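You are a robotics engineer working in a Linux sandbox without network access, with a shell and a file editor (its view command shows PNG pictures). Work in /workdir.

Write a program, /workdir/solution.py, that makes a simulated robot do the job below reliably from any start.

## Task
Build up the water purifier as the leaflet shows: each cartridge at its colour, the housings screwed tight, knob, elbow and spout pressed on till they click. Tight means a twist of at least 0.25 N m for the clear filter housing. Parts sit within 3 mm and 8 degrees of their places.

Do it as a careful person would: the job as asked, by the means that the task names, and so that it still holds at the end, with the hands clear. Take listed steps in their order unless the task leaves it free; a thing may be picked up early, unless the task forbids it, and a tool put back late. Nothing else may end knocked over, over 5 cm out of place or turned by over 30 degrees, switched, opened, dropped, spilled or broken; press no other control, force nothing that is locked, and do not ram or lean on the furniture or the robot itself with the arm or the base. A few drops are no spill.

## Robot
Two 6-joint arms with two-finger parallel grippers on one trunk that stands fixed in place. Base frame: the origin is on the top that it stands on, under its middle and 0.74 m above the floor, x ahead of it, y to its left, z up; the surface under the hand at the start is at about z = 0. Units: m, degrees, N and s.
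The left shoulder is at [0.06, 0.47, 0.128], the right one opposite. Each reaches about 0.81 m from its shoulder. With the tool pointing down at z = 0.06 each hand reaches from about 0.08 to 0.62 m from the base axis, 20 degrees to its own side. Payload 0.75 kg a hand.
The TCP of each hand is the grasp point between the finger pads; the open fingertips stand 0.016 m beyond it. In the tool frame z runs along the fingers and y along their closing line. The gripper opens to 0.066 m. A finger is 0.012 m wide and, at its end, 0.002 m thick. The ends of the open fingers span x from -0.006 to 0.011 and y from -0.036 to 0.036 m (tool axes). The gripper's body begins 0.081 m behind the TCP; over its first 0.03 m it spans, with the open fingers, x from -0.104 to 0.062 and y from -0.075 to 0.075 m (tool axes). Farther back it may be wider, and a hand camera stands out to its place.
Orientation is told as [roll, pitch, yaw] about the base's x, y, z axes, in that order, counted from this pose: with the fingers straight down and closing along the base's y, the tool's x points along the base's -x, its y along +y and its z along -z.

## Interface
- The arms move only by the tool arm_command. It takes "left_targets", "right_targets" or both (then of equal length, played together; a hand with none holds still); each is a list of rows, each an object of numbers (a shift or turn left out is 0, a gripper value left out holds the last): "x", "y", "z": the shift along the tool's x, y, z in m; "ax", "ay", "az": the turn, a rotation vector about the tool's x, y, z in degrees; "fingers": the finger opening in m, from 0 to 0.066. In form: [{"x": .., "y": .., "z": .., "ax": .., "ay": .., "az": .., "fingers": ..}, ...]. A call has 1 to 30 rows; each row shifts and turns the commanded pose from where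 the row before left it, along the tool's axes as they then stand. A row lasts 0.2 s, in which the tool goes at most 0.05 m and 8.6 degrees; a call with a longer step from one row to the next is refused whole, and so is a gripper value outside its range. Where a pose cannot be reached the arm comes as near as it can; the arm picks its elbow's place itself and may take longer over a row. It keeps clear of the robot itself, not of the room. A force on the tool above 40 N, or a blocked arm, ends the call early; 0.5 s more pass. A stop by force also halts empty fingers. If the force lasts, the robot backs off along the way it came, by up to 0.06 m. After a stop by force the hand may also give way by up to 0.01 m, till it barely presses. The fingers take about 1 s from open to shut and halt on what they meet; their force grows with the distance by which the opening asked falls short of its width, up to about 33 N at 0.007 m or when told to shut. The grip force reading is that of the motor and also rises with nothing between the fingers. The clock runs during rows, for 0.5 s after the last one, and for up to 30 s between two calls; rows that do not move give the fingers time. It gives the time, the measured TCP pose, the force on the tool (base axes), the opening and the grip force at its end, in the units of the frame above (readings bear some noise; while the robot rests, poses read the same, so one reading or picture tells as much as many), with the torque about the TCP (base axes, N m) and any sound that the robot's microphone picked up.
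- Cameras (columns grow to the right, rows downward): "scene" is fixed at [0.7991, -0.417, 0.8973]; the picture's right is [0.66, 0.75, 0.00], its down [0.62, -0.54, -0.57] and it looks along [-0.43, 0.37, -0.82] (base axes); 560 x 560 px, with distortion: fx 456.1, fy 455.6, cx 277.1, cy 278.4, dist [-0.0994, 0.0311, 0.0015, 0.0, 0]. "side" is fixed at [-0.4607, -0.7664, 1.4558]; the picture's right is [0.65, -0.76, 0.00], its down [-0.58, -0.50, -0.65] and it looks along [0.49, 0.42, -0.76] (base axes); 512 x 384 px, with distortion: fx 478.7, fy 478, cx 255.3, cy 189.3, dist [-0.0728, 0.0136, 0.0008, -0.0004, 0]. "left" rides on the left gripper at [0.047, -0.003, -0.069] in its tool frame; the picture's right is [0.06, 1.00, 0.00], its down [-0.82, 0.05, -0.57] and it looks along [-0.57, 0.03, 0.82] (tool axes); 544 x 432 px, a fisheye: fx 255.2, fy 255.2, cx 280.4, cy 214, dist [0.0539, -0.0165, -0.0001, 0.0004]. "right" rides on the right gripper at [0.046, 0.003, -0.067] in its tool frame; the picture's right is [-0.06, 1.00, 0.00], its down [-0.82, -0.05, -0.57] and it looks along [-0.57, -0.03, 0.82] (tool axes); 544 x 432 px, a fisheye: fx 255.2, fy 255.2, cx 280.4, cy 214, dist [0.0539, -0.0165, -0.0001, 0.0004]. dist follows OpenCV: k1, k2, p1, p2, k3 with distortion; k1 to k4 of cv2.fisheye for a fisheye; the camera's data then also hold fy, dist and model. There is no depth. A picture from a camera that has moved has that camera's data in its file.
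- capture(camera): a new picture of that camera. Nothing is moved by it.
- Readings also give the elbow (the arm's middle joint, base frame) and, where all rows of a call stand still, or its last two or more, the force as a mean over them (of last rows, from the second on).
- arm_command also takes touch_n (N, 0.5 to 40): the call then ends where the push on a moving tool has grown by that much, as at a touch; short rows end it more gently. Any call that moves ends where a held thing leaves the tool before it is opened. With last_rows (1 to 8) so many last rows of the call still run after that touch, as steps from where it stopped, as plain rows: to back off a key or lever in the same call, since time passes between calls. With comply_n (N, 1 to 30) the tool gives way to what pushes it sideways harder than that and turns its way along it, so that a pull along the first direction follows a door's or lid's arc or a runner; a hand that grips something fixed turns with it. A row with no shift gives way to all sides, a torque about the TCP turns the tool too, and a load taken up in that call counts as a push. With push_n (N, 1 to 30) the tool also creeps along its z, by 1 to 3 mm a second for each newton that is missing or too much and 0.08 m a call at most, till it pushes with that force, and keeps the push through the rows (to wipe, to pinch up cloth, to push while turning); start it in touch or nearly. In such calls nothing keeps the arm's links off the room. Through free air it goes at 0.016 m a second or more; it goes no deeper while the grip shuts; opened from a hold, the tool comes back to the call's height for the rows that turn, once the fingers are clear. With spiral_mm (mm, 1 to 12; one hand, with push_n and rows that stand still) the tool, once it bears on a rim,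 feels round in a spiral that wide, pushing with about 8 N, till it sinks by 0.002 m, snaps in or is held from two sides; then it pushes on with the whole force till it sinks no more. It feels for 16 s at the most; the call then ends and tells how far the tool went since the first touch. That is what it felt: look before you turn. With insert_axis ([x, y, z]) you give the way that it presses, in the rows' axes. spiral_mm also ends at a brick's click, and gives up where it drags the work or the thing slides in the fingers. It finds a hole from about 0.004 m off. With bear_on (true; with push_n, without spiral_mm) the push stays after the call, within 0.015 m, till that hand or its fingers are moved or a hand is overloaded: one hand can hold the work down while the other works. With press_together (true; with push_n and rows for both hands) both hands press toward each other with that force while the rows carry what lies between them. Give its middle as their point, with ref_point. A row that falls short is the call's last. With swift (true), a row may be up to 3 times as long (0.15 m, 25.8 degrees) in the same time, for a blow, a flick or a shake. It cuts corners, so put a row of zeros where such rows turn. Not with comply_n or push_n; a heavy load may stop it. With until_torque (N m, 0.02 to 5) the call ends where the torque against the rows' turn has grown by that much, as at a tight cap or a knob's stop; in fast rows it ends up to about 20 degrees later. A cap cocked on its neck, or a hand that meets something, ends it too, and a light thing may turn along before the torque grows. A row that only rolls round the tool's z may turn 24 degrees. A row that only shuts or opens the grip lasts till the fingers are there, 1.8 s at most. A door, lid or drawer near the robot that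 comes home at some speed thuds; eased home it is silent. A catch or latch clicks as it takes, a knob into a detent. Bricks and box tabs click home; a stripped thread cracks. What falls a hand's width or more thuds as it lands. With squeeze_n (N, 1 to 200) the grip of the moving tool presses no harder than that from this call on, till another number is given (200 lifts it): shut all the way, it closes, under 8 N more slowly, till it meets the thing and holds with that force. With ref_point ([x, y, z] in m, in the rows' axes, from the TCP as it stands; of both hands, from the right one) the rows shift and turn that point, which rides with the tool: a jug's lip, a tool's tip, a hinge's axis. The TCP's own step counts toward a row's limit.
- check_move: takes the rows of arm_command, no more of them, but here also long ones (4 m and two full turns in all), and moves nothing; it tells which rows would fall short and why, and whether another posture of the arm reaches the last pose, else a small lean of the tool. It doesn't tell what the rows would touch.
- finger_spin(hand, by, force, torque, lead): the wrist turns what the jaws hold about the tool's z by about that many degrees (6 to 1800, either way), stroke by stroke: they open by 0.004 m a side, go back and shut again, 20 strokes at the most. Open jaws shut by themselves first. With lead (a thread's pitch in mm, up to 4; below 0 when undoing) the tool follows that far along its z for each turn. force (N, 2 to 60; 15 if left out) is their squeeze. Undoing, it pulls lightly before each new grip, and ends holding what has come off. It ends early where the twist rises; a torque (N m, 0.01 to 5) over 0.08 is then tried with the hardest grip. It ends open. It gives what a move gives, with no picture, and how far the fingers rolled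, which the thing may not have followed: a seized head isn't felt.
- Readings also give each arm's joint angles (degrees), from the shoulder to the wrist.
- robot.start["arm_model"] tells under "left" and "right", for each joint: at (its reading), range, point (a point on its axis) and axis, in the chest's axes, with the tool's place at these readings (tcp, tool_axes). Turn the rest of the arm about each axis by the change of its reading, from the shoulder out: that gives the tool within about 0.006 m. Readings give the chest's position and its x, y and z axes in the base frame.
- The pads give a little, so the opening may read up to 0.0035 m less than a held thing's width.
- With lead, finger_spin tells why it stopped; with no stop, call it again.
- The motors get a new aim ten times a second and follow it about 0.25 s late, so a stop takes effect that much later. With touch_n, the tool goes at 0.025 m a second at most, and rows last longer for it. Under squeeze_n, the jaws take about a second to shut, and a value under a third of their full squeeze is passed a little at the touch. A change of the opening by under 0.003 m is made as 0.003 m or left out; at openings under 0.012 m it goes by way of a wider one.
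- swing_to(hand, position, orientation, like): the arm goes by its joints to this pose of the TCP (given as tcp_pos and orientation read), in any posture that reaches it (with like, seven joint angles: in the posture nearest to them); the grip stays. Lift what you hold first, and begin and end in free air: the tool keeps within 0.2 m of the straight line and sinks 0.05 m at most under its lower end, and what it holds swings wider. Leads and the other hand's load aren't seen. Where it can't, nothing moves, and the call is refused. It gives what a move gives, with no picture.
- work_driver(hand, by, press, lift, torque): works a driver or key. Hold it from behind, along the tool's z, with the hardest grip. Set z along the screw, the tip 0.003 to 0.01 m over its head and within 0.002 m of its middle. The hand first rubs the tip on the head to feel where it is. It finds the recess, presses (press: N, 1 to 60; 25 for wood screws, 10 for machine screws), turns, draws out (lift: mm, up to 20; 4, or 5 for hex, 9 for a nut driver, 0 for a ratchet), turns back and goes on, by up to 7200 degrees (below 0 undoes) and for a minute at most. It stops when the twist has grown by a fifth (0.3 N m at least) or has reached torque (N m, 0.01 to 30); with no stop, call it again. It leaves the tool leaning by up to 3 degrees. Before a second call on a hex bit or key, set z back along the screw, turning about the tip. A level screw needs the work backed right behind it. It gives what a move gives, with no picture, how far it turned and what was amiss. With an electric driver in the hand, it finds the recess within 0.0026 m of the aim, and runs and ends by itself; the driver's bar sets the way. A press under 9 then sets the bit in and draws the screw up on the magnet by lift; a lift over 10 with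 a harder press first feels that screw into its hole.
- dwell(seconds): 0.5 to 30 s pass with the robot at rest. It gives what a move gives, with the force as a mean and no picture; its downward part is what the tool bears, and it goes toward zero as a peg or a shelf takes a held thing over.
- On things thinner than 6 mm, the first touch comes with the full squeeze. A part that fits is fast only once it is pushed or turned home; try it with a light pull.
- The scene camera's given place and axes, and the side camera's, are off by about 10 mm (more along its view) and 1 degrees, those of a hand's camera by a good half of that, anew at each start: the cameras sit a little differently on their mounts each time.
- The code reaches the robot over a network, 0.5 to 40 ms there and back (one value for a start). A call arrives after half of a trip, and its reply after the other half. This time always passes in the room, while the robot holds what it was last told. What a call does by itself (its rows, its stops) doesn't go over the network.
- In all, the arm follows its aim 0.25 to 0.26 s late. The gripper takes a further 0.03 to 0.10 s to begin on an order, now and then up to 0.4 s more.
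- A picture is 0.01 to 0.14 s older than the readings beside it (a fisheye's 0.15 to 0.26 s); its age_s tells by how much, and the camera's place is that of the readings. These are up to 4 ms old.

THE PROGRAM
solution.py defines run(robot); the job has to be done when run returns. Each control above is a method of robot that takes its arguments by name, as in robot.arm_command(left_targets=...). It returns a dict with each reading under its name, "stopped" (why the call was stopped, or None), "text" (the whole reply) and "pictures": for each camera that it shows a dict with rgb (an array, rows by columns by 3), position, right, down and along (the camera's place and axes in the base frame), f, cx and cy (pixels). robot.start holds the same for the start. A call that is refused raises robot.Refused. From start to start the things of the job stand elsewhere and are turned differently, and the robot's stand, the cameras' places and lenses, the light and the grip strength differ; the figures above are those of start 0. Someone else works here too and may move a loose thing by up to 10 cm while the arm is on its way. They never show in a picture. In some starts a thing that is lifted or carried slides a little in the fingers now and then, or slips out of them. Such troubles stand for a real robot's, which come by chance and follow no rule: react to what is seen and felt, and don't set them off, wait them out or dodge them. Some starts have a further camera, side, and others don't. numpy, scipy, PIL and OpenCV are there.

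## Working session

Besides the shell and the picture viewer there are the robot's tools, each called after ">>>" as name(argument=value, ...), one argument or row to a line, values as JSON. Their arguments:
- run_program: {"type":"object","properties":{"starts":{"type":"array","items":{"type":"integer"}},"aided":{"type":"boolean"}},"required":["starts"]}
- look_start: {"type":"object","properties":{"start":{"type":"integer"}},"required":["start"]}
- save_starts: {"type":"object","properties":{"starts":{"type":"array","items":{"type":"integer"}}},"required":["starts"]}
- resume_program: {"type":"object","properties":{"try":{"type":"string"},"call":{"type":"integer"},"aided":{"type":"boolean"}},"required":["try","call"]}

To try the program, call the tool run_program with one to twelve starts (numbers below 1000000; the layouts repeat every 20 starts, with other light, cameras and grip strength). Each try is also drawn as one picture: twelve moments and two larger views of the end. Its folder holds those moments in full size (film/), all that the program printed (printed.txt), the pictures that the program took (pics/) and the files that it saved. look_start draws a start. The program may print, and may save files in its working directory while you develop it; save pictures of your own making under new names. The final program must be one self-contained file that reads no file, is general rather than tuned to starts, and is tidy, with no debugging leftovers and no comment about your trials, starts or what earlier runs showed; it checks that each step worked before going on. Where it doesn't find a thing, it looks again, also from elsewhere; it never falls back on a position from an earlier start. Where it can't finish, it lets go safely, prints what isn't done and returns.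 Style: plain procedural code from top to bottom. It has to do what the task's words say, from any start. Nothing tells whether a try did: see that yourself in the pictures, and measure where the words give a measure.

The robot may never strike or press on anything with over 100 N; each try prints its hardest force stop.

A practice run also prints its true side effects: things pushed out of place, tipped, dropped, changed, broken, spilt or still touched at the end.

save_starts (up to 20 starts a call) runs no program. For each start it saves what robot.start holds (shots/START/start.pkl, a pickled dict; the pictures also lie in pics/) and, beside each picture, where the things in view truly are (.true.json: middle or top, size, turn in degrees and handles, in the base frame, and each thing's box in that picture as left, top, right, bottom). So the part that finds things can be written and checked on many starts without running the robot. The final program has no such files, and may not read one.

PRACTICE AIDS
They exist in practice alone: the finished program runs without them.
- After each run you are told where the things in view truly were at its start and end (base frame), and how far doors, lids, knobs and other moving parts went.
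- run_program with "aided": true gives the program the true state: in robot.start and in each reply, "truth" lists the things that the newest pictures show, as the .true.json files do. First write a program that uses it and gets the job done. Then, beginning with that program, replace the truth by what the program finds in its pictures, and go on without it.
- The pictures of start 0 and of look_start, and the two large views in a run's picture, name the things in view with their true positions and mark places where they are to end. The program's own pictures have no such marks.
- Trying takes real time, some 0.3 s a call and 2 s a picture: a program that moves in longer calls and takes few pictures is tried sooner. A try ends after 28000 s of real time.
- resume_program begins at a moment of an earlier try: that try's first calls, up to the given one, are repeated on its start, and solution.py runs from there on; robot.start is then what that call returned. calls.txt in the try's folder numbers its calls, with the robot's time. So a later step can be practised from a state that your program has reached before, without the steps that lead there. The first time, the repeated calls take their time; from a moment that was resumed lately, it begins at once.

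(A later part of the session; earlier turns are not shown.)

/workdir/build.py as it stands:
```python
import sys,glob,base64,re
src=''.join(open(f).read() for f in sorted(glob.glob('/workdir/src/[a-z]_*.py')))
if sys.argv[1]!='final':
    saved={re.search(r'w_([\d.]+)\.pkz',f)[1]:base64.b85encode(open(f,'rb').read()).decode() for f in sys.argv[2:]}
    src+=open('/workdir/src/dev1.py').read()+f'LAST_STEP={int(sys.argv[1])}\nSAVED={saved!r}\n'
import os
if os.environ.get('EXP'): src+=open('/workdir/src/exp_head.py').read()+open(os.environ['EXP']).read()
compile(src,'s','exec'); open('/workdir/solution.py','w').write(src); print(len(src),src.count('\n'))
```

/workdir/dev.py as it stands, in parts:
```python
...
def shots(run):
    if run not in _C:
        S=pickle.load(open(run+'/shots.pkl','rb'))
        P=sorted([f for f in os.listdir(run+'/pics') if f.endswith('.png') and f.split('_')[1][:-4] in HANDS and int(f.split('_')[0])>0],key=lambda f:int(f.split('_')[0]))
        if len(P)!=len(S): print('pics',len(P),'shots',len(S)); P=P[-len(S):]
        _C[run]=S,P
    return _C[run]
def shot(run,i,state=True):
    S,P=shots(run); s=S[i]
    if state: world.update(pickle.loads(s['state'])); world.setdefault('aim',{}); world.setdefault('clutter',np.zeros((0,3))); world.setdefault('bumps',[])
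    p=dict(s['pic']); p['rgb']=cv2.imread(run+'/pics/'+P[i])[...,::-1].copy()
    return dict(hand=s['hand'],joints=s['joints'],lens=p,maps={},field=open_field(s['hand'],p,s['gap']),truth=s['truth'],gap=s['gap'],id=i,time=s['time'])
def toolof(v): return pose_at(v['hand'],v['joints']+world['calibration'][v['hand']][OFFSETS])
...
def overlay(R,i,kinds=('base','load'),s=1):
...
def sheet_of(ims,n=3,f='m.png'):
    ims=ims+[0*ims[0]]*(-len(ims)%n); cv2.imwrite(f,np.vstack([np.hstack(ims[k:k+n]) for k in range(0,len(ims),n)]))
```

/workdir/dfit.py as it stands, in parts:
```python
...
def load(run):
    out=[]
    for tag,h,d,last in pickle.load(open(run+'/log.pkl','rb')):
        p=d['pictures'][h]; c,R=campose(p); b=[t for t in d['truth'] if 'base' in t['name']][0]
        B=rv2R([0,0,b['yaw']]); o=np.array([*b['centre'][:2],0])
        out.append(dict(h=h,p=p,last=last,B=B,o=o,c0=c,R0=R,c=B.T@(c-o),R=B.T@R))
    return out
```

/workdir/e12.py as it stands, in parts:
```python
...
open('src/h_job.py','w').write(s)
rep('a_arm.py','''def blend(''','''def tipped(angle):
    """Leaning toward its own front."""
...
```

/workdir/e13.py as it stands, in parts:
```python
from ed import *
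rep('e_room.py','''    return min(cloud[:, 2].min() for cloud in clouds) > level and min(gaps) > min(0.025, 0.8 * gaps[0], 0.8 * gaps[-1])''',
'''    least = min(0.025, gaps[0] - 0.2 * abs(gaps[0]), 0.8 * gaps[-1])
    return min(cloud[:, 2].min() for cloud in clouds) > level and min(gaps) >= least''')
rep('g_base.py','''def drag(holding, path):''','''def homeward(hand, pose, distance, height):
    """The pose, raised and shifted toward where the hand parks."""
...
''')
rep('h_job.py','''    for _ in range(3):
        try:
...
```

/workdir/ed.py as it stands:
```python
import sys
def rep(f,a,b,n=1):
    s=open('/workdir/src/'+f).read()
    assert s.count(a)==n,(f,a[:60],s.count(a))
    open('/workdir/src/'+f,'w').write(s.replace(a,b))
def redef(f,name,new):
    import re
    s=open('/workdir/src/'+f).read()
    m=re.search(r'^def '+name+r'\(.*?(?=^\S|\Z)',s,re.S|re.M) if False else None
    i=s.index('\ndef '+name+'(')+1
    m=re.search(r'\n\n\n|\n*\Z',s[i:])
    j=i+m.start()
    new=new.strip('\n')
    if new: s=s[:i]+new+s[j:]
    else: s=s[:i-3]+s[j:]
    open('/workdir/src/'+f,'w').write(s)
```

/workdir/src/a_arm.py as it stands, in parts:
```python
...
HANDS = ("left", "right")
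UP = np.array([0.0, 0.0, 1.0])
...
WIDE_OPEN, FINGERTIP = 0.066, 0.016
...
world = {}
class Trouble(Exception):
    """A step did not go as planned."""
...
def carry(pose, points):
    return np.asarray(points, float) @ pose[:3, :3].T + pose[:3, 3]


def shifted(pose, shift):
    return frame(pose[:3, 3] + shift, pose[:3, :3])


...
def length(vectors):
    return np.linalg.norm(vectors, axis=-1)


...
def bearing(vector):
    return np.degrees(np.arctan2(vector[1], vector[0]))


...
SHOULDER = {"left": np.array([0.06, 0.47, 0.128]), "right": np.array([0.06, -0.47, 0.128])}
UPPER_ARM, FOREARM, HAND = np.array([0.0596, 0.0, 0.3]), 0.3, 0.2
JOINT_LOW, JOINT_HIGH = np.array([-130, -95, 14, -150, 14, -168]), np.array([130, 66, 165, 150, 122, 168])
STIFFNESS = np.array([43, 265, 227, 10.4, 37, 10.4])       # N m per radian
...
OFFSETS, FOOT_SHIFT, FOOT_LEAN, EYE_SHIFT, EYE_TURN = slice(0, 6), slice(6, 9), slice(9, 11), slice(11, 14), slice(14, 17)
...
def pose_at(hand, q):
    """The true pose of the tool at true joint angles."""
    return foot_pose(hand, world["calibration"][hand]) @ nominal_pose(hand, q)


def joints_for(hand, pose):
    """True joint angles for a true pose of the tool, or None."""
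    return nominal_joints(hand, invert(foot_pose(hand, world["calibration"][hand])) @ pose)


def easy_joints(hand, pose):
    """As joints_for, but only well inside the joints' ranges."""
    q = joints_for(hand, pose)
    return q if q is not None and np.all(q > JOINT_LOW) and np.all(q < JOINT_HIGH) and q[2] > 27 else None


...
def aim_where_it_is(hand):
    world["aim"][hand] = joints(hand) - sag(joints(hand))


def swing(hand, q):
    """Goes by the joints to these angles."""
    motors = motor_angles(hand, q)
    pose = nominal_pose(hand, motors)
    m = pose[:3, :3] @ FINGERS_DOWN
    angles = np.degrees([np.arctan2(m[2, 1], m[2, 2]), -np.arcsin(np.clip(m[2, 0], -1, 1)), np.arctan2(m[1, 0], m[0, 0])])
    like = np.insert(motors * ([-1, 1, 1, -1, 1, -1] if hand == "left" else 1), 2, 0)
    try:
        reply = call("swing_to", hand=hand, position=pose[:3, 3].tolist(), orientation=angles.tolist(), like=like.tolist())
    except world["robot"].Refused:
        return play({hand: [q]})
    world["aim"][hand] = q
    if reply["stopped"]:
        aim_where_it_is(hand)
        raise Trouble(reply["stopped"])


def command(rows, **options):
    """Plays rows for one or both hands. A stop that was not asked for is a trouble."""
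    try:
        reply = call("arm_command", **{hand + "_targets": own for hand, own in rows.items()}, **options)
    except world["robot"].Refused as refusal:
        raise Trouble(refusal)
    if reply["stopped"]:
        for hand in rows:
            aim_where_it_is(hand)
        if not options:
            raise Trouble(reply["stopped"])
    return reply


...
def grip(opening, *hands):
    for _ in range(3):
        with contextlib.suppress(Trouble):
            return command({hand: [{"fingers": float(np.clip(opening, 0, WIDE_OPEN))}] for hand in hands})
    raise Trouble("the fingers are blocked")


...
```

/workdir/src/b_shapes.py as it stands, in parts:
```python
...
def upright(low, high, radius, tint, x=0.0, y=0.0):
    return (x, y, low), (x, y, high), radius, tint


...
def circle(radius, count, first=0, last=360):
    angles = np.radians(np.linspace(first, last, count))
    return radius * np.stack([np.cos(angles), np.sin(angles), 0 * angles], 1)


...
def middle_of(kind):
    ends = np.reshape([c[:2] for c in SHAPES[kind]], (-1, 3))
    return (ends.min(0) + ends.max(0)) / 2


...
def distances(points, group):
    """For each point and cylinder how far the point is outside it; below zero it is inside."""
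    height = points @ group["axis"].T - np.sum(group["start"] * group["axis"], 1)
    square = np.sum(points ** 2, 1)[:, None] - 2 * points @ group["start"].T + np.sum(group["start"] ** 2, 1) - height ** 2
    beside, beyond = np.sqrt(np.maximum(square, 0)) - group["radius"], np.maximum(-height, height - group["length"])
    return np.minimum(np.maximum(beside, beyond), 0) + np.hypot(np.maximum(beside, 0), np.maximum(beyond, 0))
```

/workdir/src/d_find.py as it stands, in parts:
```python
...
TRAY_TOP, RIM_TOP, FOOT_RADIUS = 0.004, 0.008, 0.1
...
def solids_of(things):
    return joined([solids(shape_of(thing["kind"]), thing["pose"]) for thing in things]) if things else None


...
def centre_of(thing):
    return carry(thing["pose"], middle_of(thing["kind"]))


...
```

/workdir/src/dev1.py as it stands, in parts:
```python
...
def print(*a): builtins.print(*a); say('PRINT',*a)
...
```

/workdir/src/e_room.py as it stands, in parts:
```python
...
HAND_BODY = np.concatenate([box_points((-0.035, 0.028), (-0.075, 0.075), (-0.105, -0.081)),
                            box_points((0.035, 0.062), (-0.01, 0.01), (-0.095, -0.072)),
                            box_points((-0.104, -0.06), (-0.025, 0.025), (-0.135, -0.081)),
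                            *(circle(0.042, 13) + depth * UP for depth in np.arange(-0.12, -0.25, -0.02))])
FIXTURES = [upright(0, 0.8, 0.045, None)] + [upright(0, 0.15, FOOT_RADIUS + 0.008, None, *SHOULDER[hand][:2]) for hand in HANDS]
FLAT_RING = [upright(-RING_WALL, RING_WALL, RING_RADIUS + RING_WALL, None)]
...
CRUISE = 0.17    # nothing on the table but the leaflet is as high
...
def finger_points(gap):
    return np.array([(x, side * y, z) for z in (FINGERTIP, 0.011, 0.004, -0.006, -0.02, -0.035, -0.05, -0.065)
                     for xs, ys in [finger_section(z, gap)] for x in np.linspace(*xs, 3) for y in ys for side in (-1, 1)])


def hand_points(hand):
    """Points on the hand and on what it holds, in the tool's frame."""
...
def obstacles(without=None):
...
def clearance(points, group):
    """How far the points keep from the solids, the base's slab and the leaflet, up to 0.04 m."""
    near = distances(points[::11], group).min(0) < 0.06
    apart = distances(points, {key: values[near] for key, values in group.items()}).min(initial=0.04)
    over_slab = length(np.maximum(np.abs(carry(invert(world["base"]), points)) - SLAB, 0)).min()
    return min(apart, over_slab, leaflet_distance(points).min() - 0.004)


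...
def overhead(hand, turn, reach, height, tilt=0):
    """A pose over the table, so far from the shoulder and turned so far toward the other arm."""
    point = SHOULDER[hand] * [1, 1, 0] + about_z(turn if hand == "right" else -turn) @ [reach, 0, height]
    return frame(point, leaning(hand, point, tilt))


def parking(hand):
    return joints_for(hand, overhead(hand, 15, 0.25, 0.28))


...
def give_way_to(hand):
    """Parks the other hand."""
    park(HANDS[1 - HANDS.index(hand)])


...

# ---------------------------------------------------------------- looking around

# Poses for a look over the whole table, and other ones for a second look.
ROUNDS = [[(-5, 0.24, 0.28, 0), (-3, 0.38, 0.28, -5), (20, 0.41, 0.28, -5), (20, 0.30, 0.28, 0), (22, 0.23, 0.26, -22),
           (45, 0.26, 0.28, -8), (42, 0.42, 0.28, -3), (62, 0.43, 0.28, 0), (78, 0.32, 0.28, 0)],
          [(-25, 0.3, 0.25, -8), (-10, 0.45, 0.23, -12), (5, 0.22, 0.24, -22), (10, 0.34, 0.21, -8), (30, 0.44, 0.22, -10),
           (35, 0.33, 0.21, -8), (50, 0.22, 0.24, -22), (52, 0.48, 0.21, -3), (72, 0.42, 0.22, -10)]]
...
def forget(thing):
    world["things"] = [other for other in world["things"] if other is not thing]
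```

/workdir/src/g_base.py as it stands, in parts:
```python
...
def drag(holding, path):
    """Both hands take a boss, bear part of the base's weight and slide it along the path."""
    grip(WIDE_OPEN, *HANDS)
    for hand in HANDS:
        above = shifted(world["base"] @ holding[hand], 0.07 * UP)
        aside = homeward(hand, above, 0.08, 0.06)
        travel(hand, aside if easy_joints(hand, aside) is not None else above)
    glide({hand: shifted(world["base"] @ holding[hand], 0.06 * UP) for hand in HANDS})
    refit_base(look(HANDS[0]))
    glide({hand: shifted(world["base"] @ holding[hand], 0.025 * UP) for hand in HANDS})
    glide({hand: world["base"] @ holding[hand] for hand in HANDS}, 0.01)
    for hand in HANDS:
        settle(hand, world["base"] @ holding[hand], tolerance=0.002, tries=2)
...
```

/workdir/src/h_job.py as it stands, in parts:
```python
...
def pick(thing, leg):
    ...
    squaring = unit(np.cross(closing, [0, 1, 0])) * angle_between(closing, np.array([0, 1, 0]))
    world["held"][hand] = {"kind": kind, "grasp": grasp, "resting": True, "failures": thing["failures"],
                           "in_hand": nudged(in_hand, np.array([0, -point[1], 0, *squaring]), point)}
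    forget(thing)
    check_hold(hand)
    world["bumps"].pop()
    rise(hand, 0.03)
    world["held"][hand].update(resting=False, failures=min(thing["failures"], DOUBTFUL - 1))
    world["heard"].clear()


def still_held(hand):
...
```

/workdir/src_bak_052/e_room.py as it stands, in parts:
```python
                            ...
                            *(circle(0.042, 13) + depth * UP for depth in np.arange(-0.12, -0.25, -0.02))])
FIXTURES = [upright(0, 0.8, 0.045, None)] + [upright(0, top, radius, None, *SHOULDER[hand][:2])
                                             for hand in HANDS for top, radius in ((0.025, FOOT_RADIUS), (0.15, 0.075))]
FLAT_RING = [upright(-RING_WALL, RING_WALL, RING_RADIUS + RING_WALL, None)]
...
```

```bash
cd /workdir && grep "===== elbow" -A48 runs/054_start115/out.txt | cut -c1-190; sed -n 1,18p runs/054_start107/out.txt | cut -c1-150
```

```text
1288.4 ===== elbow cpu 84 calls 938 pics 176
1296.9   holders [[332.0, -352.0, 11.0]]
1296.9  examine #176 True elbow [ 340.3 -306.5   11.5] y-156 t91 | err [-0.9 -0.3 -0.5] y-149.0 t90 share 0.84  
1296.9  plan right cost 16.1 final False tilts 30 31 point [0. 0. 6.]
1313.2  picked #178 ('elbow', 0.79, 41) elbow [ 339.6 -308.8   44.4] y-159 t91 | err [-0.6 -1.7  3.4] y166.0 t101 g 0.0085
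1319.1   ! swing_to stopped (right hand): the held thing left the tool; the commanded pose is now the measured one 
1319.1 PRINT elbow: stopped (right hand): the held thing left the tool; the commanded pose is now the measured one
1322.1  released onbase [  30.6 -307.    52.8] t90.0 | true [  65.8 -258.3   12. ] y-101 t90 z[0.001, 0.023]
1325.8   base #179 (0.91, 140) 154 d [ 0.8 -0.8 -0.4] 0.2
1325.8 seek base [249.9  -0.9] -5.2 | true [254.   3.] -5
1340.3   holders [[332.0, -352.0, 11.0]]
1340.3  examine #182 True elbow [ 292.6 -264.4   11.2] y-92 t89 | err [-0.3 -0.5 -0.8] y-106.0 t90 share 0.94  
1340.3  plan right cost 7.6 final True tilts 44 45 point [  0. -12.  27.]
1360.9  picked #184 ('elbow', 0.87, 46) elbow [ 294.1 -263.9   46.4] y-86 t88 | err [-0.8  0.1 -0.6] y-101.0 t89 g 0.0399
1368.1   load #185 [(0.94, 33), (0.89, 32), (0.42, 15)] d [-1.4 -0.2 -0.1] [-0.2 -1.7  0.2]
1368.1   base #185 (0.93, 26) 28 d [ 1.   0.4 -0.4] 0.1
1373.1   load #186 [(0.86, 30), (0.77, 27), (0.39, 14)] d [-0.1  0.   0.1] [-0.2 -0.4  0.1]
1373.1   base #186 (0.77, 23) 30 d [ 1.2  0.2 -0.2] -0.1
1374.6  lined up onbase [-116.1  -55.7   66.2] t0.2 | true [-115.7  -54.3   66. ] y-25 t1 z[0.048, 0.085]
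1380.6  lowered onbase [-116.7  -56.4   49.5] t0.4 | true [-116.7  -54.4   50. ] y-25 t1 z[0.031, 0.068] F[-1.2, -2.8, 4.2] T[-0.13, 0.14, 0.25] g0.0399
1384.0  released onbase [-116.7  -56.4   49.5] t0.4 | true [-115.5  -56.3   49. ] y-19 t5 z[0.029, 0.069]
1385.0   turn -23.7 onbase [-116.7  -56.4   49.5] t0.4 | true [-115.5  -56.3   49. ] y-19 t5 z[0.029, 0.069]
1385.0   base #187 (0.92, 24) 26 d [ 1.2  0.5 -0.2] 0.1
1385.0   sits True [-4.7 -1.   0.9] [  1.7   0.4 -18.6]
1385.0  placed True ('elbow', 0.78, 31) onbase [-117.4  -56.4   49. ] t0.0 | true [-115.5  -56.3   49. ] y-19 t5 z[0.029, 0.069]
1392.4   base #188 (0.96, 96) 100 d [0.5 0.6 0.5] -0.1
1396.3   ! arm_command stopped in row 1 (right hand): the held thing left the tool; the commanded pose is now the measured one 
1407.0   holders [[332.0, -352.0, 11.0]]
1407.0  examine #189 True elbow [132.4 -48.5  49.5] y-10 t6 | err [-1.  -1.2  0.5] y-9.0 t5 share 0.97  
1407.0   sits True [-1.  -1.6  1.5] [ 5.4 -1.6 -4.2]
1407.0   turn -4.3 onbase [-113.   -59.1   49.5] t5.6 | true [-112.5  -57.    49. ] y-4 t5 z[0.029, 0.069]
1407.0   turn -4.3 onbase [-113.   -59.1   49.5] t5.6 | true [-112.5  -57.    49. ] y-4 t5 z[0.029, 0.069]
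1414.9   base #191 (0.94, 93) 99 d [0.1 0.3 0.7] 0.0
1429.2   holders [[332.0, -352.0, 11.0]]
1429.2  examine #192 True elbow [134.9 -48.4  49.3] y-3 t4 | err [-0.6 -1.4  0.3] y-3.0 t5 share 0.95  
1429.2   sits True [ 1.5 -1.5  1.3] [3.4 2.5 2.2]
1429.2   turn 2.2 onbase [-110.5  -59.    49.3] t4.2 | true [-110.5  -56.8   49. ] y2 t5 z[0.029, 0.069]
1439.4   bear 7 [-1.6 -0.1  1.8] F[0.1, 4.2, 8.4] T[-0.11, 0.11, -0.02] g0.006 [0.03, 0.068]
1440.4   bear 13 [-2.6  0.1  1.5] F[-0.3, 5.5, 16.4] T[-0.35, -0.03, 0.06] g0.006 [0.03, 0.067]
1441.3   ! arm_command  snap
1441.3   bear 18 [-4.   0.9  0.5] F[0.5, 9.4, 22.1] T[-0.31, -0.01, 0.03] g0.006 [0.03, 0.066]
1443.3  pushed onbase [-112.   -57.5   48. ] t0.0 | true [-111.5  -55.9   48. ] y3 t0 z[0.03, 0.066]
1444.3   turn 2.2 onbase [-110.5  -59.    49.3] t4.2 | true [-111.5  -55.9   48. ] y3 t0 z[0.03, 0.066]
1444.3   base #194 (0.99, 82) 83 d [-0.1  0.1  0.6] -0.0
1444.3   sits True [ 0.5 -0.1 -1. ] [-0.7 -0.3  2. ]
1444.3  CONFIRMED True ('elbow', 0.74, 29) onbase [-111.3  -57.6   48. ] t0.0 | true [-111.5  -55.9   48. ] y3 t0 z[0.03, 0.066]
1444.3 ===== spout cpu 102 calls 1055 pics 195
1469.9   holders [[332.0, -352.0, 11.0]]
1469.9  examine #199 True spout [ 114.7 -133.2    8.2] y-147 t92 | err [-2.6 -2.3  1.2] y-174.0 t93 share 0.69  
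 124.8 calibrated 20 norm 5.9 base [305.8 -71.9] 170.2 | true [305. -70.] 170
 124.8 search #0 hous1:0.48@[ 429. -291.] hous0.7:0.41@[ 398. -455.] hous0.7:0.34@[ 399. -373.] oran1:0.59@[466. 345.] blac1:0.41@[431. 144.] whit1:0.
 124.8 places [250. -55.   0.] [250.  -0.] -5
 124.8 drag plan 15 20
 151.2   text left hand out of reach, approached as far as the arm can: row 19 (row 19: the arm would meet the other arm; short by 0.029 m and 1.0 deg
 159.0   base #38 (0.96, 171) 178 d [0.2 0.  0.1] 0.0
 170.7 PRINT moving the base: a hand has missed its boss
 176.4   base #39 (1.0, 160) 160 d [-3.1 14.5  0. ] -6.4
 176.4 seek base [302.9 -57.3] 163.9 | true [302. -55.] 164
 176.4 drag plan 20 20
 186.2   base #40 (0.87, 104) 120 d [-0.1 -0.5  0.4] -0.1
 211.2 dragged base [247.5   0.3] -5.5 | true [245.   1.] -5
 217.4   base #41 (1.0, 175) 175 d [-1.  -1.1 -0. ] -0.0
 217.4 seek base [246.5  -0.9] -5.6 | true [245.   1.] -5
 252.6 calibrated 28 norm 5.9 base [246.4  -1. ] -5.5 | true [245.   1.] -5
 301.4 search #50 hous1:0.48@[ 429. -291.] hous0.7:0.41@[ 398. -455.] hous0.7:0.35@[ 399. -373.] oran1:0.59@[467. 346.] blac1:0.41@[431. 145.] whit1:0
 321.3 labels ['white', 'black', 'orange']
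 321.3 ===== sealing ring 1 cpu 53 calls 196 pics 69
```

```bash
cd /workdir && grep -h "out of reach" runs/04[1-9]*/out.txt runs/05*/out.txt | cut -c1-190; cat > t107.py <<'E'
exec(open('dev.py').read())
R='runs/054_start115'
for i in (176,178,179,180):
    v=shot(R,i); print(i,v['time'],[(t['kind'],(centre_of(t)*1e3).round().tolist(),round(bearing(t['pose'][:,0]))) for t in world['things']],[(t['centre'],t['yaw'],t['tilt']) for t in v['truth'] if 'spout' in t['name']])
sheet_of([overlay(R,i,('spout','elbow')) for i in (176,177,178,179,180,181)],3)
E
python3 t107.py; grep -n "131[0-9]\.[0-9] s\|130[0-9]\.[0-9] s" runs/054_start115/calls.txt | cut -c1-200; grep "===== spout" -A40 runs/054_start115/out.txt | cut -c1-190
```

```text
1439.2   text right hand out of reach, approached as far as the arm can: row 3 (row 3: the arm would meet the robot's body; short by 0.004 m and 0.0 degrees)
 974.2   text right hand out of reach, approached as far as the arm can: row 5 (row 5: the arm would meet the robot's body; short by 0.007 m and 0.0 degrees)
 151.2   text left hand out of reach, approached as far as the arm can: row 19 (row 19: the arm would meet the other arm; short by 0.029 m and 1.0 degrees)
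176 1293.5 [('elbow', [340.0, -307.0, 11.0], -150), ('spout', [304.0, -258.0, 73.0], -90), ('holder', [332.0, -352.0, 11.0], 0)] [([0.309, -0.255, 0.076], -90.0, 3)]
178 1307.6 [('elbow', [340.0, -307.0, 12.0], -156), ('spout', [304.0, -258.0, 73.0], -90), ('holder', [332.0, -352.0, 11.0], 0)] [([0.309, -0.255, 0.076], -90.0, 3)]
179 1325.8 [('spout', [304.0, -258.0, 73.0], -90), ('holder', [332.0, -352.0, 11.0], 0), ('elbow', [251.0, -309.0, 12.0], 30)] [([0.309, -0.255, 0.076], -90.0, 3)]
180 1329.5 [('spout', [304.0, -258.0, 73.0], -90), ('holder', [332.0, -352.0, 11.0], 0), ('elbow', [251.0, -309.0, 12.0], 30)] [([0.309, -0.255, 0.076], -90.0, 3)]
1123:1123 1304.2 s arm_command
1124:1124 1306.6 s swing_to
1125:1125 1307.6 s dwell
1126:1126 1307.7 s capture
1127:1127 1308.4 s arm_command
1128:1128 1309.1 s arm_command
1129:1129 1310.2 s arm_command
1130:1130 1310.9 s arm_command
1131:1131 1312.0 s arm_command
1132:1132 1313.2 s arm_command
1133:1133 1314.4 s swing_to
1134:1134 1315.9 s swing_to
1135:1135 1317.7 s swing_to
1136:1136 1319.1 s swing_to
1137:1137 1319.8 s arm_command
1444.3 ===== spout cpu 102 calls 1055 pics 195
1469.9   holders [[332.0, -352.0, 11.0]]
1469.9  examine #199 True spout [ 114.7 -133.2    8.2] y-147 t92 | err [-2.6 -2.3  1.2] y-174.0 t93 share 0.69  
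1469.9  plan right cost 6.2 final True tilts 32 60 point [  0.  -24.1 104. ]
1485.9  picked #201 ('spout', 0.63, 91) spout [ 114.5 -133.7   37.3] y-155 t93 | err [-2.8 -2.8  0.3] y-151.0 t93 g 0.0553
1492.9   load #202 [(0.75, 73), (0.67, 65), (0.52, 42)] d [0.3 0.3 0.2] [ 0.1 -0.1 -0.1]
1492.9   base #202 (0.0, 0) 0.0 d [0. 0. 0.] 0.0
1497.9   load #203 [(0.78, 75), (0.66, 63), (0.54, 45)] d [-0.4 -0.  -0.5] [-0.   1.2 -0.1]
1497.9   base #203 (0.0, 0) 0.0 d [0. 0. 0.] 0.0
1500.8  lined up onbase [111.4 -68.  108.8] t0.4 | true [112.3 -67.5 111. ] y-1 t1 z[0.045, 0.176]
1507.2  lowered onbase [112.1 -67.8  94.8] t0.2 | true [112.2 -66.5  97. ] y0 t0 z[0.031, 0.162] F[-0.6, 2.6, 4.8] T[-0.2, 0.04, -0.33] g0.0553
1510.4  released onbase [112.1 -67.8  94.8] t0.2 | true [111.8 -73.5  95. ] y-1 t6 z[0.026, 0.163]
1511.4   turn 0.1 onbase [112.1 -67.8  94.8] t0.2 | true [111.8 -73.5  95. ] y-1 t6 z[0.026, 0.163]
1511.4   base #204 (0.0, 0) 0.0 d [0. 0. 0.] 0.0
1511.4   sits True [-0.3 -6.1 -0.5] [ 5.9  0.  -0.9]
1511.4  placed True ('spout', 0.21, 16) onbase [112.  -68.1  93.8] t0.0 | true [111.8 -73.5  95. ] y-1 t6 z[0.026, 0.163]
1519.2   base #205 (0.82, 98) 120 d [-0.1 -0.1 -0.2] 0.1
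1525.2   bear 7 [-0.5 -4.1 -0.4] F[-3.3, -2.3, 7.6] T[-0.13, -0.01, -0.02] g0.0264 [0.025, 0.162]
1529.4   bear 7 [ 0.3 -0.4 -0.1] F[2.0, 1.9, 10.3] T[0.3, -0.13, -0.02] g0.0078 [0.03, 0.162]
1530.6   ! arm_command  snap
1530.6   bear 13 [ 0.4 -0.8 -0.6] F[2.3, 2.0, 16.5] T[-1.24, 0.38, 0.03] g0.0078 [0.03, 0.161]
1534.5  pushed onbase [112.  -68.1  92.8] t0.0 | true [112.3 -67.5  95. ] y-1 t0 z[0.03, 0.161]
1535.5   turn -0.0 onbase [112.  -68.1  93.8] t0.0 | true [112.3 -67.5  95. ] y-1 t0 z[0.03, 0.161]
1535.5   base #206 (0.82, 86) 105 d [ 0.1 -0.2 -0.3] -0.1
1535.5   sits True [-0.3 -0.3 -0.6] [ 0.7  0.3 -0.6]
1535.5  CONFIRMED True ('spout', 0.55, 66) onbase [112.  -67.7  92.8] t0.0 | true [112.3 -67.5  95. ] y-1 t0 z[0.03, 0.161]
1538.4 PRINT The purifier is built up.
1538.4 END cpu 116 calls 1128 pics 207
```

View /workdir/m.png

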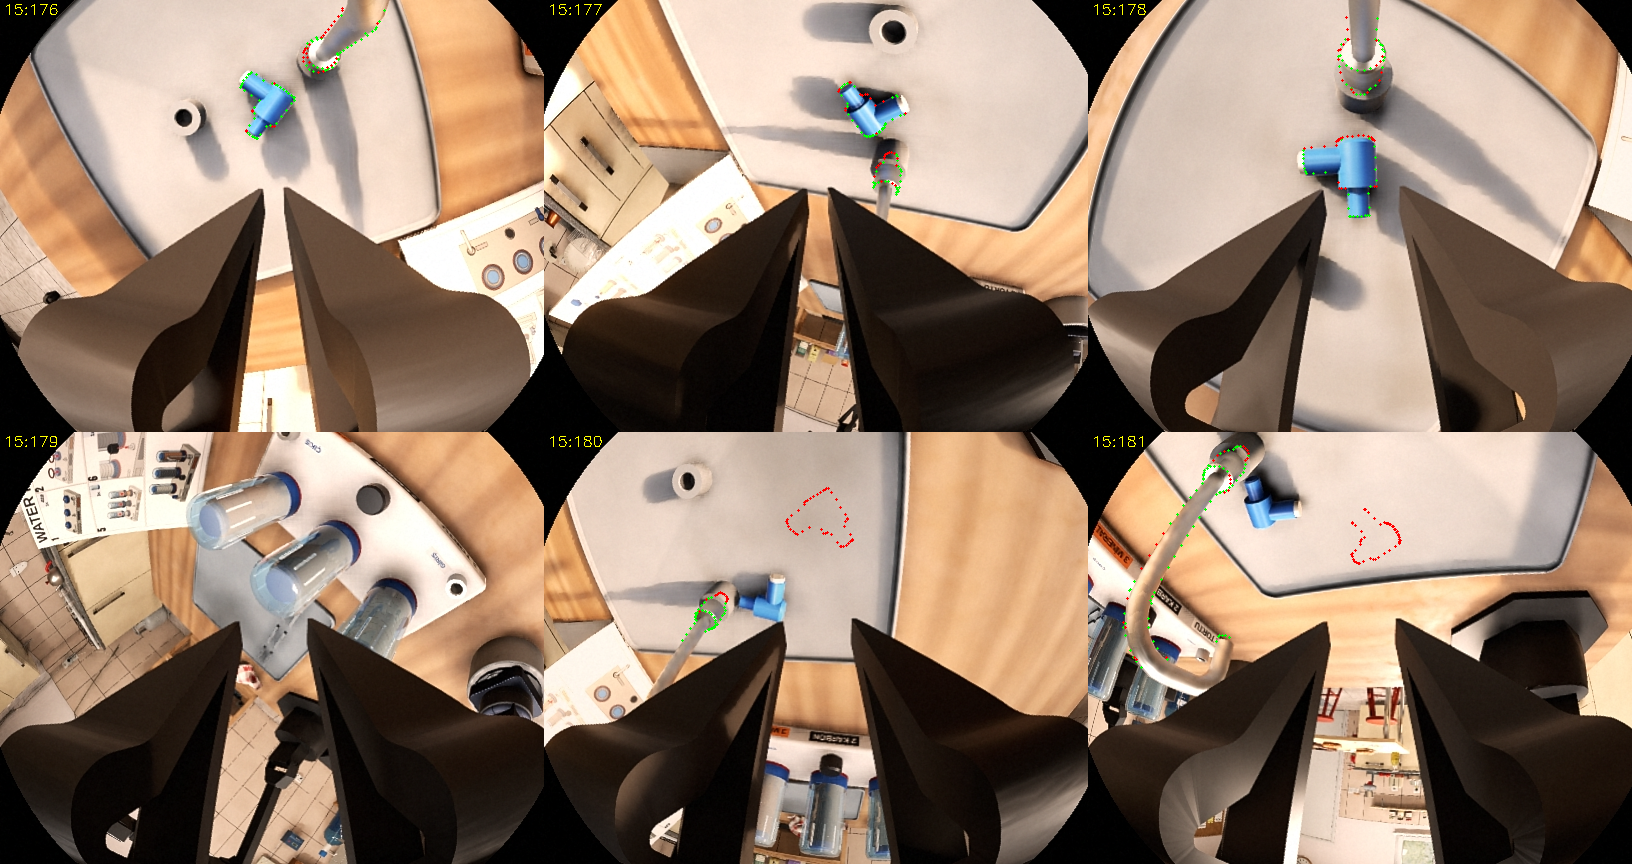

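```bash
cd /workdir && cat > t108.py <<'E'
exec(open('dev.py').read())
R='runs/054_start115'
for i in (182,183,184,185,186):
    v=shot(R,i); print(i,v['time'],[(t['centre'],t['yaw'],t['tilt']) for t in v['truth'] if 'spout' in t['name']])
v=shot(R,184); P=toolof(v); sp=[t for t in world['things'] if t['kind']=='spout']; el=[t for t in world['things'] if t['kind']=='elbow'][0]
print(P, centre_of(el))
for dz in np.arange(-0.05,0.16,0.01):
    G=shifted(P,dz*UP)
    print(round(dz,2),(G[2,3]*1e3).round(),[(distances(carry(G,pts),solids_of(sp)).min()*1e3).round(1) for pts in (HAND_BODY,finger_points(0.057),finger_points(0.04))])
sheet_of([overlay(R,i,('spout','elbow','load')) for i in (183,184,185)],3)
E
python3 t108.py; grep -n "13[456][0-9]\.[0-9] s" runs/054_start115/calls.txt | cut -c1-60 | tr '\n' ';'
```

```text
182 1337.8 [([0.309, -0.255, 0.076], -90.0, 3)]
183 1340.3 [([0.309, -0.255, 0.076], -90.0, 3)]
184 1354.9 [([0.309, -0.255, 0.076], -90.0, 3)]
185 1368.1 [([0.121, -0.128, 0.007], -174.0, 93)]
186 1373.1 [([0.121, -0.128, 0.007], -174.0, 93)]
[[-0.671  0.287  0.683  0.278]
 [ 0.269  0.953 -0.135 -0.257]
 [-0.69   0.093 -0.717  0.062]
 [ 0.     0.     0.     1.   ]] [ 0.293 -0.264  0.011]
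-0.05 12.0 [np.float64(-1.8), np.float64(37.0), np.float64(35.3)]
-0.04 22.0 [np.float64(0.6), np.float64(34.1), np.float64(30.7)]
-0.03 32.0 [np.float64(7.0), np.float64(30.0), np.float64(25.6)]
-0.02 42.0 [np.float64(14.6), np.float64(25.2), np.float64(19.3)]
-0.01 52.0 [np.float64(21.4), np.float64(23.7), np.float64(16.9)]
0.0 62.0 [np.float64(29.9), np.float64(21.6), np.float64(13.7)]
0.01 72.0 [np.float64(36.0), np.float64(21.5), np.float64(13.4)]
0.02 82.0 [np.float64(42.5), np.float64(21.4), np.float64(13.4)]
0.03 92.0 [np.float64(49.8), np.float64(21.9), np.float64(13.8)]
0.04 102.0 [np.float64(56.9), np.float64(21.2), np.float64(13.2)]
0.05 112.0 [np.float64(64.3), np.float64(22.0), np.float64(14.2)]
0.06 122.0 [np.float64(71.3), np.float64(21.0), np.float64(12.8)]
0.07 132.0 [np.float64(77.6), np.float64(20.8), np.float64(12.7)]
0.08 142.0 [np.float64(81.5), np.float64(20.6), np.float64(12.6)]
0.09 152.0 [np.float64(86.4), np.float64(21.6), np.float64(13.3)]
0.1 162.0 [np.float64(92.1), np.float64(23.3), np.float64(15.9)]
0.11 172.0 [np.float64(98.6), np.float64(27.9), np.float64(21.7)]
0.12 182.0 [np.float64(105.3), np.float64(34.1), np.float64(29.0)]
0.13 192.0 [np.float64(112.4), np.float64(41.3), np.float64(37.3)]
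0.14 202.0 [np.float64(119.6), np.float64(49.5), np.float64(46.3)]
0.15 212.0 [np.float64(126.7), np.float64(58.1), np.float64(55.5)]
1157:1157 1340.3 s dwell;1158:1158 1340.3 s capture;1159:1159 1347.6 s arm_command;1160:1160 1348.6 s swing_to;1161:1161 1352.8 s swing_to;1162:1162 1353.9 s swing_to;1163:1163 1354.9 s dwell;1164:1164 1354.9 s capture;1165:1165 1355.6 s arm_command;1166:1166 1356.3 s arm_command;1167:1167 1357.5 s arm_command;1168:1168 1358.2 s arm_command;1169:1169 1359.8 s arm_command;1170:1170 1360.9 s arm_command;1171:1171 1362.0 s swing_to;1172:1172 1364.1 s swing_to;1173:1173 1366.1 s swing_to;1174:1174 1367.0 s swing_to;1175:1175 1368.1 s dwell;1176:1176 1368.1 s capture;1177:1177 1369.2 s arm_command;
```

View /workdir/m.png

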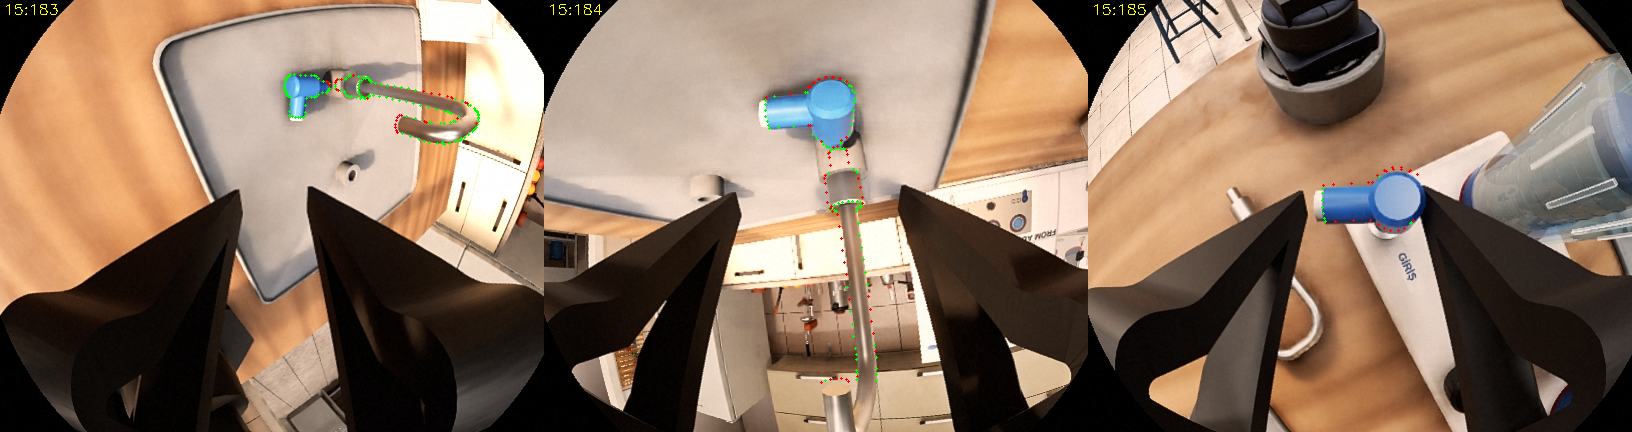

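```bash
cd /workdir && grep -n " 1[45][0-9]\.[0-9] s" runs/054_start107/calls.txt | cut -c1-60 | tr '\n' ';'; python3 - <<'E'
from ed import *
rep('a_arm.py','''    """Plays rows for one or both hands. A stop that was not asked for is a trouble."""''','''    """Plays rows for one or both hands. A stop that was not asked for is a trouble, and so is a row that falls short."""''')
rep('a_arm.py','''    if reply["stopped"]:
        for hand in rows:
            aim_where_it_is(hand)
        if not options:
            raise Trouble(reply["stopped"])
    return reply''','''    if reply["stopped"] or "out of reach" in reply["text"]:
        for hand in rows:
            aim_where_it_is(hand)
        if not options:
            raise Trouble(reply["stopped"] or "the robot is in its own way")
    return reply''')
rep('g_base.py','''    grip(WIDE_OPEN, *HANDS)
    for hand in HANDS:
        above =''','''    give_way_to(HANDS[0])
    grip(WIDE_OPEN, *HANDS)
    for hand in HANDS:
        above =''')
rep('e_room.py','''# ---------------------------------------------------------------- looking around
''','''def duck_out(hand):
    """Steps aside from under anything that overhangs the hand or its load."""
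    def room(step):
        return min(0.006, clearance(points + step / 2, group), clearance(column + step, group)) - 0.03 * length(step)

    group, points = obstacles(), carry(tool(hand), hand_points(hand))
    column = np.concatenate([points + height * UP for height in np.arange(0, CRUISE, 0.008)])
    column = column[column[:, 2] < CRUISE]
    if len(column) and room(np.zeros(3)) < 0.001:
        steps = [step for size in (0.015, 0.03, 0.045) for step in circle(size, 9) if easy_joints(hand, shifted(tool(hand), step)) is not None]
        glide({hand: shifted(tool(hand), max([np.zeros(3), *steps], key=room))}, 0.008)


# ---------------------------------------------------------------- looking around
''')
rep('h_job.py','''    world["heard"].clear()
''','''    world["heard"].clear()
    duck_out(hand)
''')
E
cat > t109.py <<'E'
exec(open('dev.py').read())
import re
np.set_printoptions(precision=1)
def glide(g,p): print('   STEP',(g[H][:3,3]-P[:3,3])*1e3)
def tool(h): return P
def finger_gap(h): return G
n=0;t0=time.time()
for R in sorted(glob.glob('runs/05[234]_*')):
    S,_=shots(R)
    for i in map(int,re.findall(r'picked #(\d+)',open(R+'/out.txt').read())):
        if i+1>=len(S): continue
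        v=shot(R,i+1); H=v['hand']
        if H not in world['held']: continue
        L=world['held'][H]; G=v['gap']; held=world['held']
        v=shot(R,i); t=min([t for t in world['things'] if t['kind']==L['kind']],key=lambda t:length(centre_of(t)-toolof(v)[:3,3]))
        P=toolof(v); P=shifted(P,(centre_of(t)[2]+0.03-carry(P@L['in_hand'],middle_of(L['kind']))[2])*UP); forget(t); world['held']=held; n+=1
        points=carry(P,hand_points(H)); column=np.concatenate([points+h*UP for h in np.arange(0,CRUISE,0.008)]); column=column[column[:,2]<CRUISE]
        c=clearance(column,obstacles()) if len(column) else 1
        if c<0.004: print(R,i,L['kind'],round(c*1e3,1)); duck_out(H)
print(n,time.time()-t0)
E
python3 t109.py
```

```text
125:125 146.9 s arm_command;126:126 151.2 s arm_command;127:127 152.0 s arm_command;128:128 156.0 s swing_to;129:129 158.0 s arm_command;130:130 159.0 s dwell;131:131 159.0 s capture;runs/052_start106 211 ring -4.0
   STEP [30.  0.  0.]
runs/052_start110 81 ring -8.1
   STEP [30.  0.  0.]
runs/052_start112 101 ring -1.0
   STEP [15.  0.  0.]
runs/053_start100 131 housing 2.0
runs/053_start102 81 ring 2.6
runs/053_start131 83 ring -7.5
   STEP [30.  0.  0.]
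runs/053_start131 125 housing 2.2
runs/054_start115 184 elbow -3.7
   STEP [-21.2  21.2   0. ]
239 7.038896799087524
```

```bash
cd /workdir && sed -i 's/if c<0.004: print(R,i,L\["kind"\]/XX/' t109.py && python3 - <<'E'
s=open('/workdir/t109.py').read()
s=s.replace("duck_out(H)\nprint","g=obstacles(); D=distances(column,g); a,b=np.unravel_index(D.argmin(),D.shape); print('   at',column[a]*1e3,g['start'][b]*1e3,g['radius'][b],g['tint'][b],[(t['kind'],(centre_of(t)*1e3).round()) for t in world['things'] if length(centre_of(t)[:2]-column[a,:2])<0.05],'tool',P[:3,3]*1e3)\nprint")
exec(s)
E
```

```text
runs/052_start106 211 ring -4.0
   at [161.5 447.5 137.8] [ 60. 470.   0.] 0.10800000000000001 None [] tool [236.9 419.8  57. ]
runs/052_start110 81 ring -8.1
   at [159.8 473.1 141.6] [ 60. 470.   0.] 0.10800000000000001 None [] tool [234.  476.4  59.8]
runs/052_start112 101 ring -1.0
   at [165.2 450.  139.6] [ 60. 470.   0.] 0.10800000000000001 None [] tool [239.5 421.   58.3]
runs/053_start100 131 housing 2.0
   at [ 497.3 -207.9   50.3] [ 502.3 -211.    31.7] 0.021 clear [] tool [ 482.4 -183.4  122.7]
runs/053_start102 81 ring 2.6
   at [168.4 447.6 149.1] [ 60. 470.   0.] 0.10800000000000001 None [] tool [243.2 418.   56.5]
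runs/053_start131 83 ring -7.5
   at [158.7 450.8 139.8] [ 60. 470.   0.] 0.10800000000000001 None [] tool [233.6 421.9  59.1]
runs/053_start131 125 housing 2.2
   at [ 411.1 -300.6   64. ] [ 424.8 -275.1   20.9] 0.027 clear [('housing', array([ 425., -275.,   62.]))] tool [ 373.5 -343.7   68.7]
runs/054_start115 184 elbow -3.7
   at [ 299.8 -257.4  136. ] [ 303.5 -258.1  135.8] 0.0047 steel [('spout', array([ 304., -258.,   73.]))] tool [ 277.9 -257.4   54.1]
239 5.608583688735962
```

```bash
cd /workdir && cat > t110.py <<'E'
exec(open('dev.py').read())
import re
np.set_printoptions(precision=1)
out=[]
for R in sorted(glob.glob('runs/04[18]_*')+glob.glob('runs/05[0234]_*')):
    S,_=shots(R)
    for i,kind in re.findall(r"picked #(\d+) \('(\w+)'",open(R+'/out.txt').read()):
        i=int(i)
        if i+1>=len(S): continue
        w=pickle.loads(S[i+1]['state']); H=S[i+1]['hand']
        if H not in w['held']: continue
        L=w['held'][H]; world.update(pickle.loads(S[i]['state'])); P=pose_at(H,S[i]['joints']+world['calibration'][H][OFFSETS])
        t=min([t for t in world['things'] if t['kind']==L['kind']],key=lambda t:length(centre_of(t)-P[:3,3]))
        P=shifted(P,(centre_of(t)[2]-carry(P@L['in_hand'],middle_of(L['kind']))[2])*UP); q=joints_for(H,P)
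        if q is None: continue
        pts=carry(P,HAND_BODY); r=length(pts[:,:2]-SHOULDER[H][:2]); k=np.argmin(r+(pts[:,2]>0.15))
        out.append((q[2],R[5:],i,kind,q,round(r[k]*1e3),round(pts[k,2]*1e3),(P[:3,3]-0.2*P[:3,2]-SHOULDER[H])*1e3))
for o in sorted(out,key=lambda o:-o[0])[:14]: print(*o[1:])
print()
for o in sorted(out,key=lambda o:o[5])[:6]: print(*o[1:])
E
python3 t110.py; grep -B4 -A3 "meet the robot" runs/031_start66/out.txt | cut -c1-160
```

```text
054_start122 144 housing [ 15.9 -13.2 154.  -58.2  29.   70.7] 158 147 [172.5  48.7  72.6]
053_start102 149 housing [-14.4 -12.4 153.9  59.9  18.2 124.1] 122 92 [174.8 -45.7  71.1]
053_start113 130 housing [  11.6   -3.7  153.1 -100.8   28.6  -44.3] 156 52 [189.2  38.1  43.4]
052_start106 271 housing [  14.5  -11.7  153.1  -59.    27.3 -110.2] 114 100 [178.8  47.8  69.8]
052_start110 81 ring [  1.3 -19.9 152.1   0.4  48.4 -89.2] 100 112 [176.    5.7 101.8]
050_start111 75 ring [-15.6 -19.1 151.3  -1.   47.4  75.3] 100 134 [173.6 -45.  101.6]
053_start131 83 ring [-15.7 -19.  151.2  -0.9  47.6  74.8] 100 134 [173.9 -45.6 101. ]
052_start106 211 ring [-15.  -18.2 151.   -0.5  47.3  74.7] 104 132 [176.7 -49.2  99. ]
041_start77 80 ring [-16.2 -17.7 150.9   0.4  46.2  73.2] 105 130 [176.3 -49.1  98.1]
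041_start78 80 ring [-16.7 -17.7 150.4   0.2  46.7  73.8] 107 132 [178.  -51.2  99.3]
052_start112 101 ring [-14.3 -18.3 150.2  -0.5  47.8  76.4] 107 110 [180.6 -48.1 100.3]
048_start97 80 ring [-15.1 -17.2 150.1  -0.6  47.3  75.2] 107 108 [180.8 -46.7  99.4]
054_start115 171 knob [ 16.9 -16.1 150.   -1.3  30.7   2.9] 156 106 [181.1  51.8  95.6]
041_start82 101 ring [-15.5 -16.8 149.9  -0.7  46.7  76. ] 110 132 [182.  -50.1  99.6]

050_start111 75 ring [-15.6 -19.1 151.3  -1.   47.4  75.3] 100 134 [173.6 -45.  101.6]
052_start110 81 ring [  1.3 -19.9 152.1   0.4  48.4 -89.2] 100 112 [176.    5.7 101.8]
053_start131 83 ring [-15.7 -19.  151.2  -0.9  47.6  74.8] 100 134 [173.9 -45.6 101. ]
048_start94 145 knob [ 36.2 -12.5 149.7   1.3  57.9   5.3] 103 106 [159.6 115.6  85.4]
052_start106 211 ring [-15.  -18.2 151.   -0.5  47.3  74.7] 104 132 [176.7 -49.2  99. ]
041_start77 80 ring [-16.2 -17.7 150.9   0.4  46.2  73.2] 105 130 [176.3 -49.1  98.1]
1065.1  CONFIRMED ('housing', 0.62, 68) onbase [-0. 28. 91.] t0.0 | true [ 0.1 28.2 91. ] y-65 t0 z[0.034, 0.148]
1065.1 ===== housing 3 cpu 130 calls 654 pics 132
1076.4  examine #132 True housing [ 337.2 -482.    27.7] y159 t90 | err [ 1.7  0.9 -0.3] y-8.0 t90 share 0.78  
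1076.4  plan right cost 2.9 final True tilts 33 60 point [ 0.  0. 82.]
1083.9   text right hand out of reach, approached as far as the arm can: row 3 (row 3: the arm would meet the robot's body; short by 0.003 m and 0.0 degrees)
1088.2 PRINT housing 3: it is not between the fingers as it should be
1092.4  released onbase [ 139.2 -475.4   29.3] t89.6 | true [ 133.  -471.7   28. ] y85 t90 z[-0.009, 0.065]
1099.6   base #135 (0.86, 78) 91 d [-0.7  1.2 -0.4] -0.1
```

```bash
cd /workdir && python3 - <<'E'
from ed import *
rep('e_room.py','''FIXTURES = [upright(0, 0.8, 0.045, None)] + [upright(0, 0.15, FOOT_RADIUS + 0.008, None, *SHOULDER[hand][:2]) for hand in HANDS]''',
'''FIXTURES = [upright(0, 0.8, 0.045, None)] + [upright(0, top, radius, None, *SHOULDER[hand][:2])
                                             for hand in HANDS for top, radius in ((0.025, FOOT_RADIUS), (0.15, 0.075))]''')
rep('a_arm.py','np.array([130, 66, 165, 150, 122, 168])','np.array([130, 66, 154.3, 150, 122, 168])')
rep('e_room.py','''        steps = [step for size in (0.015, 0.03, 0.045) for step in circle(size, 9) if easy_joints(hand, shifted(tool(hand), step)) is not None]
        glide({hand: shifted(tool(hand), max([np.zeros(3), *steps], key=room))}, 0.008)''','''        steps = [step for size in (0.015, 0.03, 0.045) for step in circle(size, 9)]
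        steps = [np.zeros(3)] + [step for step in steps if easy_joints(hand, shifted(tool(hand), step)) is not None]
        glide({hand: shifted(tool(hand), max(steps, key=room))}, 0.008)''')
E
python3 t109.py 2>&1 | tail -3; python3 - <<'E'
exec(open('dev.py').read())
world['calibration']={h:np.zeros(17) for h in HANDS}
for h in HANDS:
    print(parking(h).round(),[joints_for(h,overhead(h,*p))[2].round() for r in ROUNDS for p in r])
E
python3 build.py 15
```

```text
runs/054_start115 184 elbow -3.7
   STEP [-21.2  21.2   0. ]
239 5.752231597900391
[-15. -20. 100.   0. 100.  -0.] [np.float64(102.0), np.float64(69.0), np.float64(59.0), np.float64(92.0), np.float64(98.0), np.float64(94.0), np.float64(58.0), np.float64(58.0), np.float64(88.0), np.float64(93.0), np.float64(48.0), np.float64(104.0), np.float64(92.0), np.float64(58.0), np.float64(94.0), np.float64(104.0), np.float64(53.0), np.float64(66.0)]
[ 15. -20. 100.   0. 100.   0.] [np.float64(102.0), np.float64(69.0), np.float64(59.0), np.float64(92.0), np.float64(98.0), np.float64(94.0), np.float64(58.0), np.float64(58.0), np.float64(88.0), np.float64(93.0), np.float64(48.0), np.float64(104.0), np.float64(92.0), np.float64(58.0), np.float64(94.0), np.float64(104.0), np.float64(53.0), np.float64(66.0)]
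120151 2328
```

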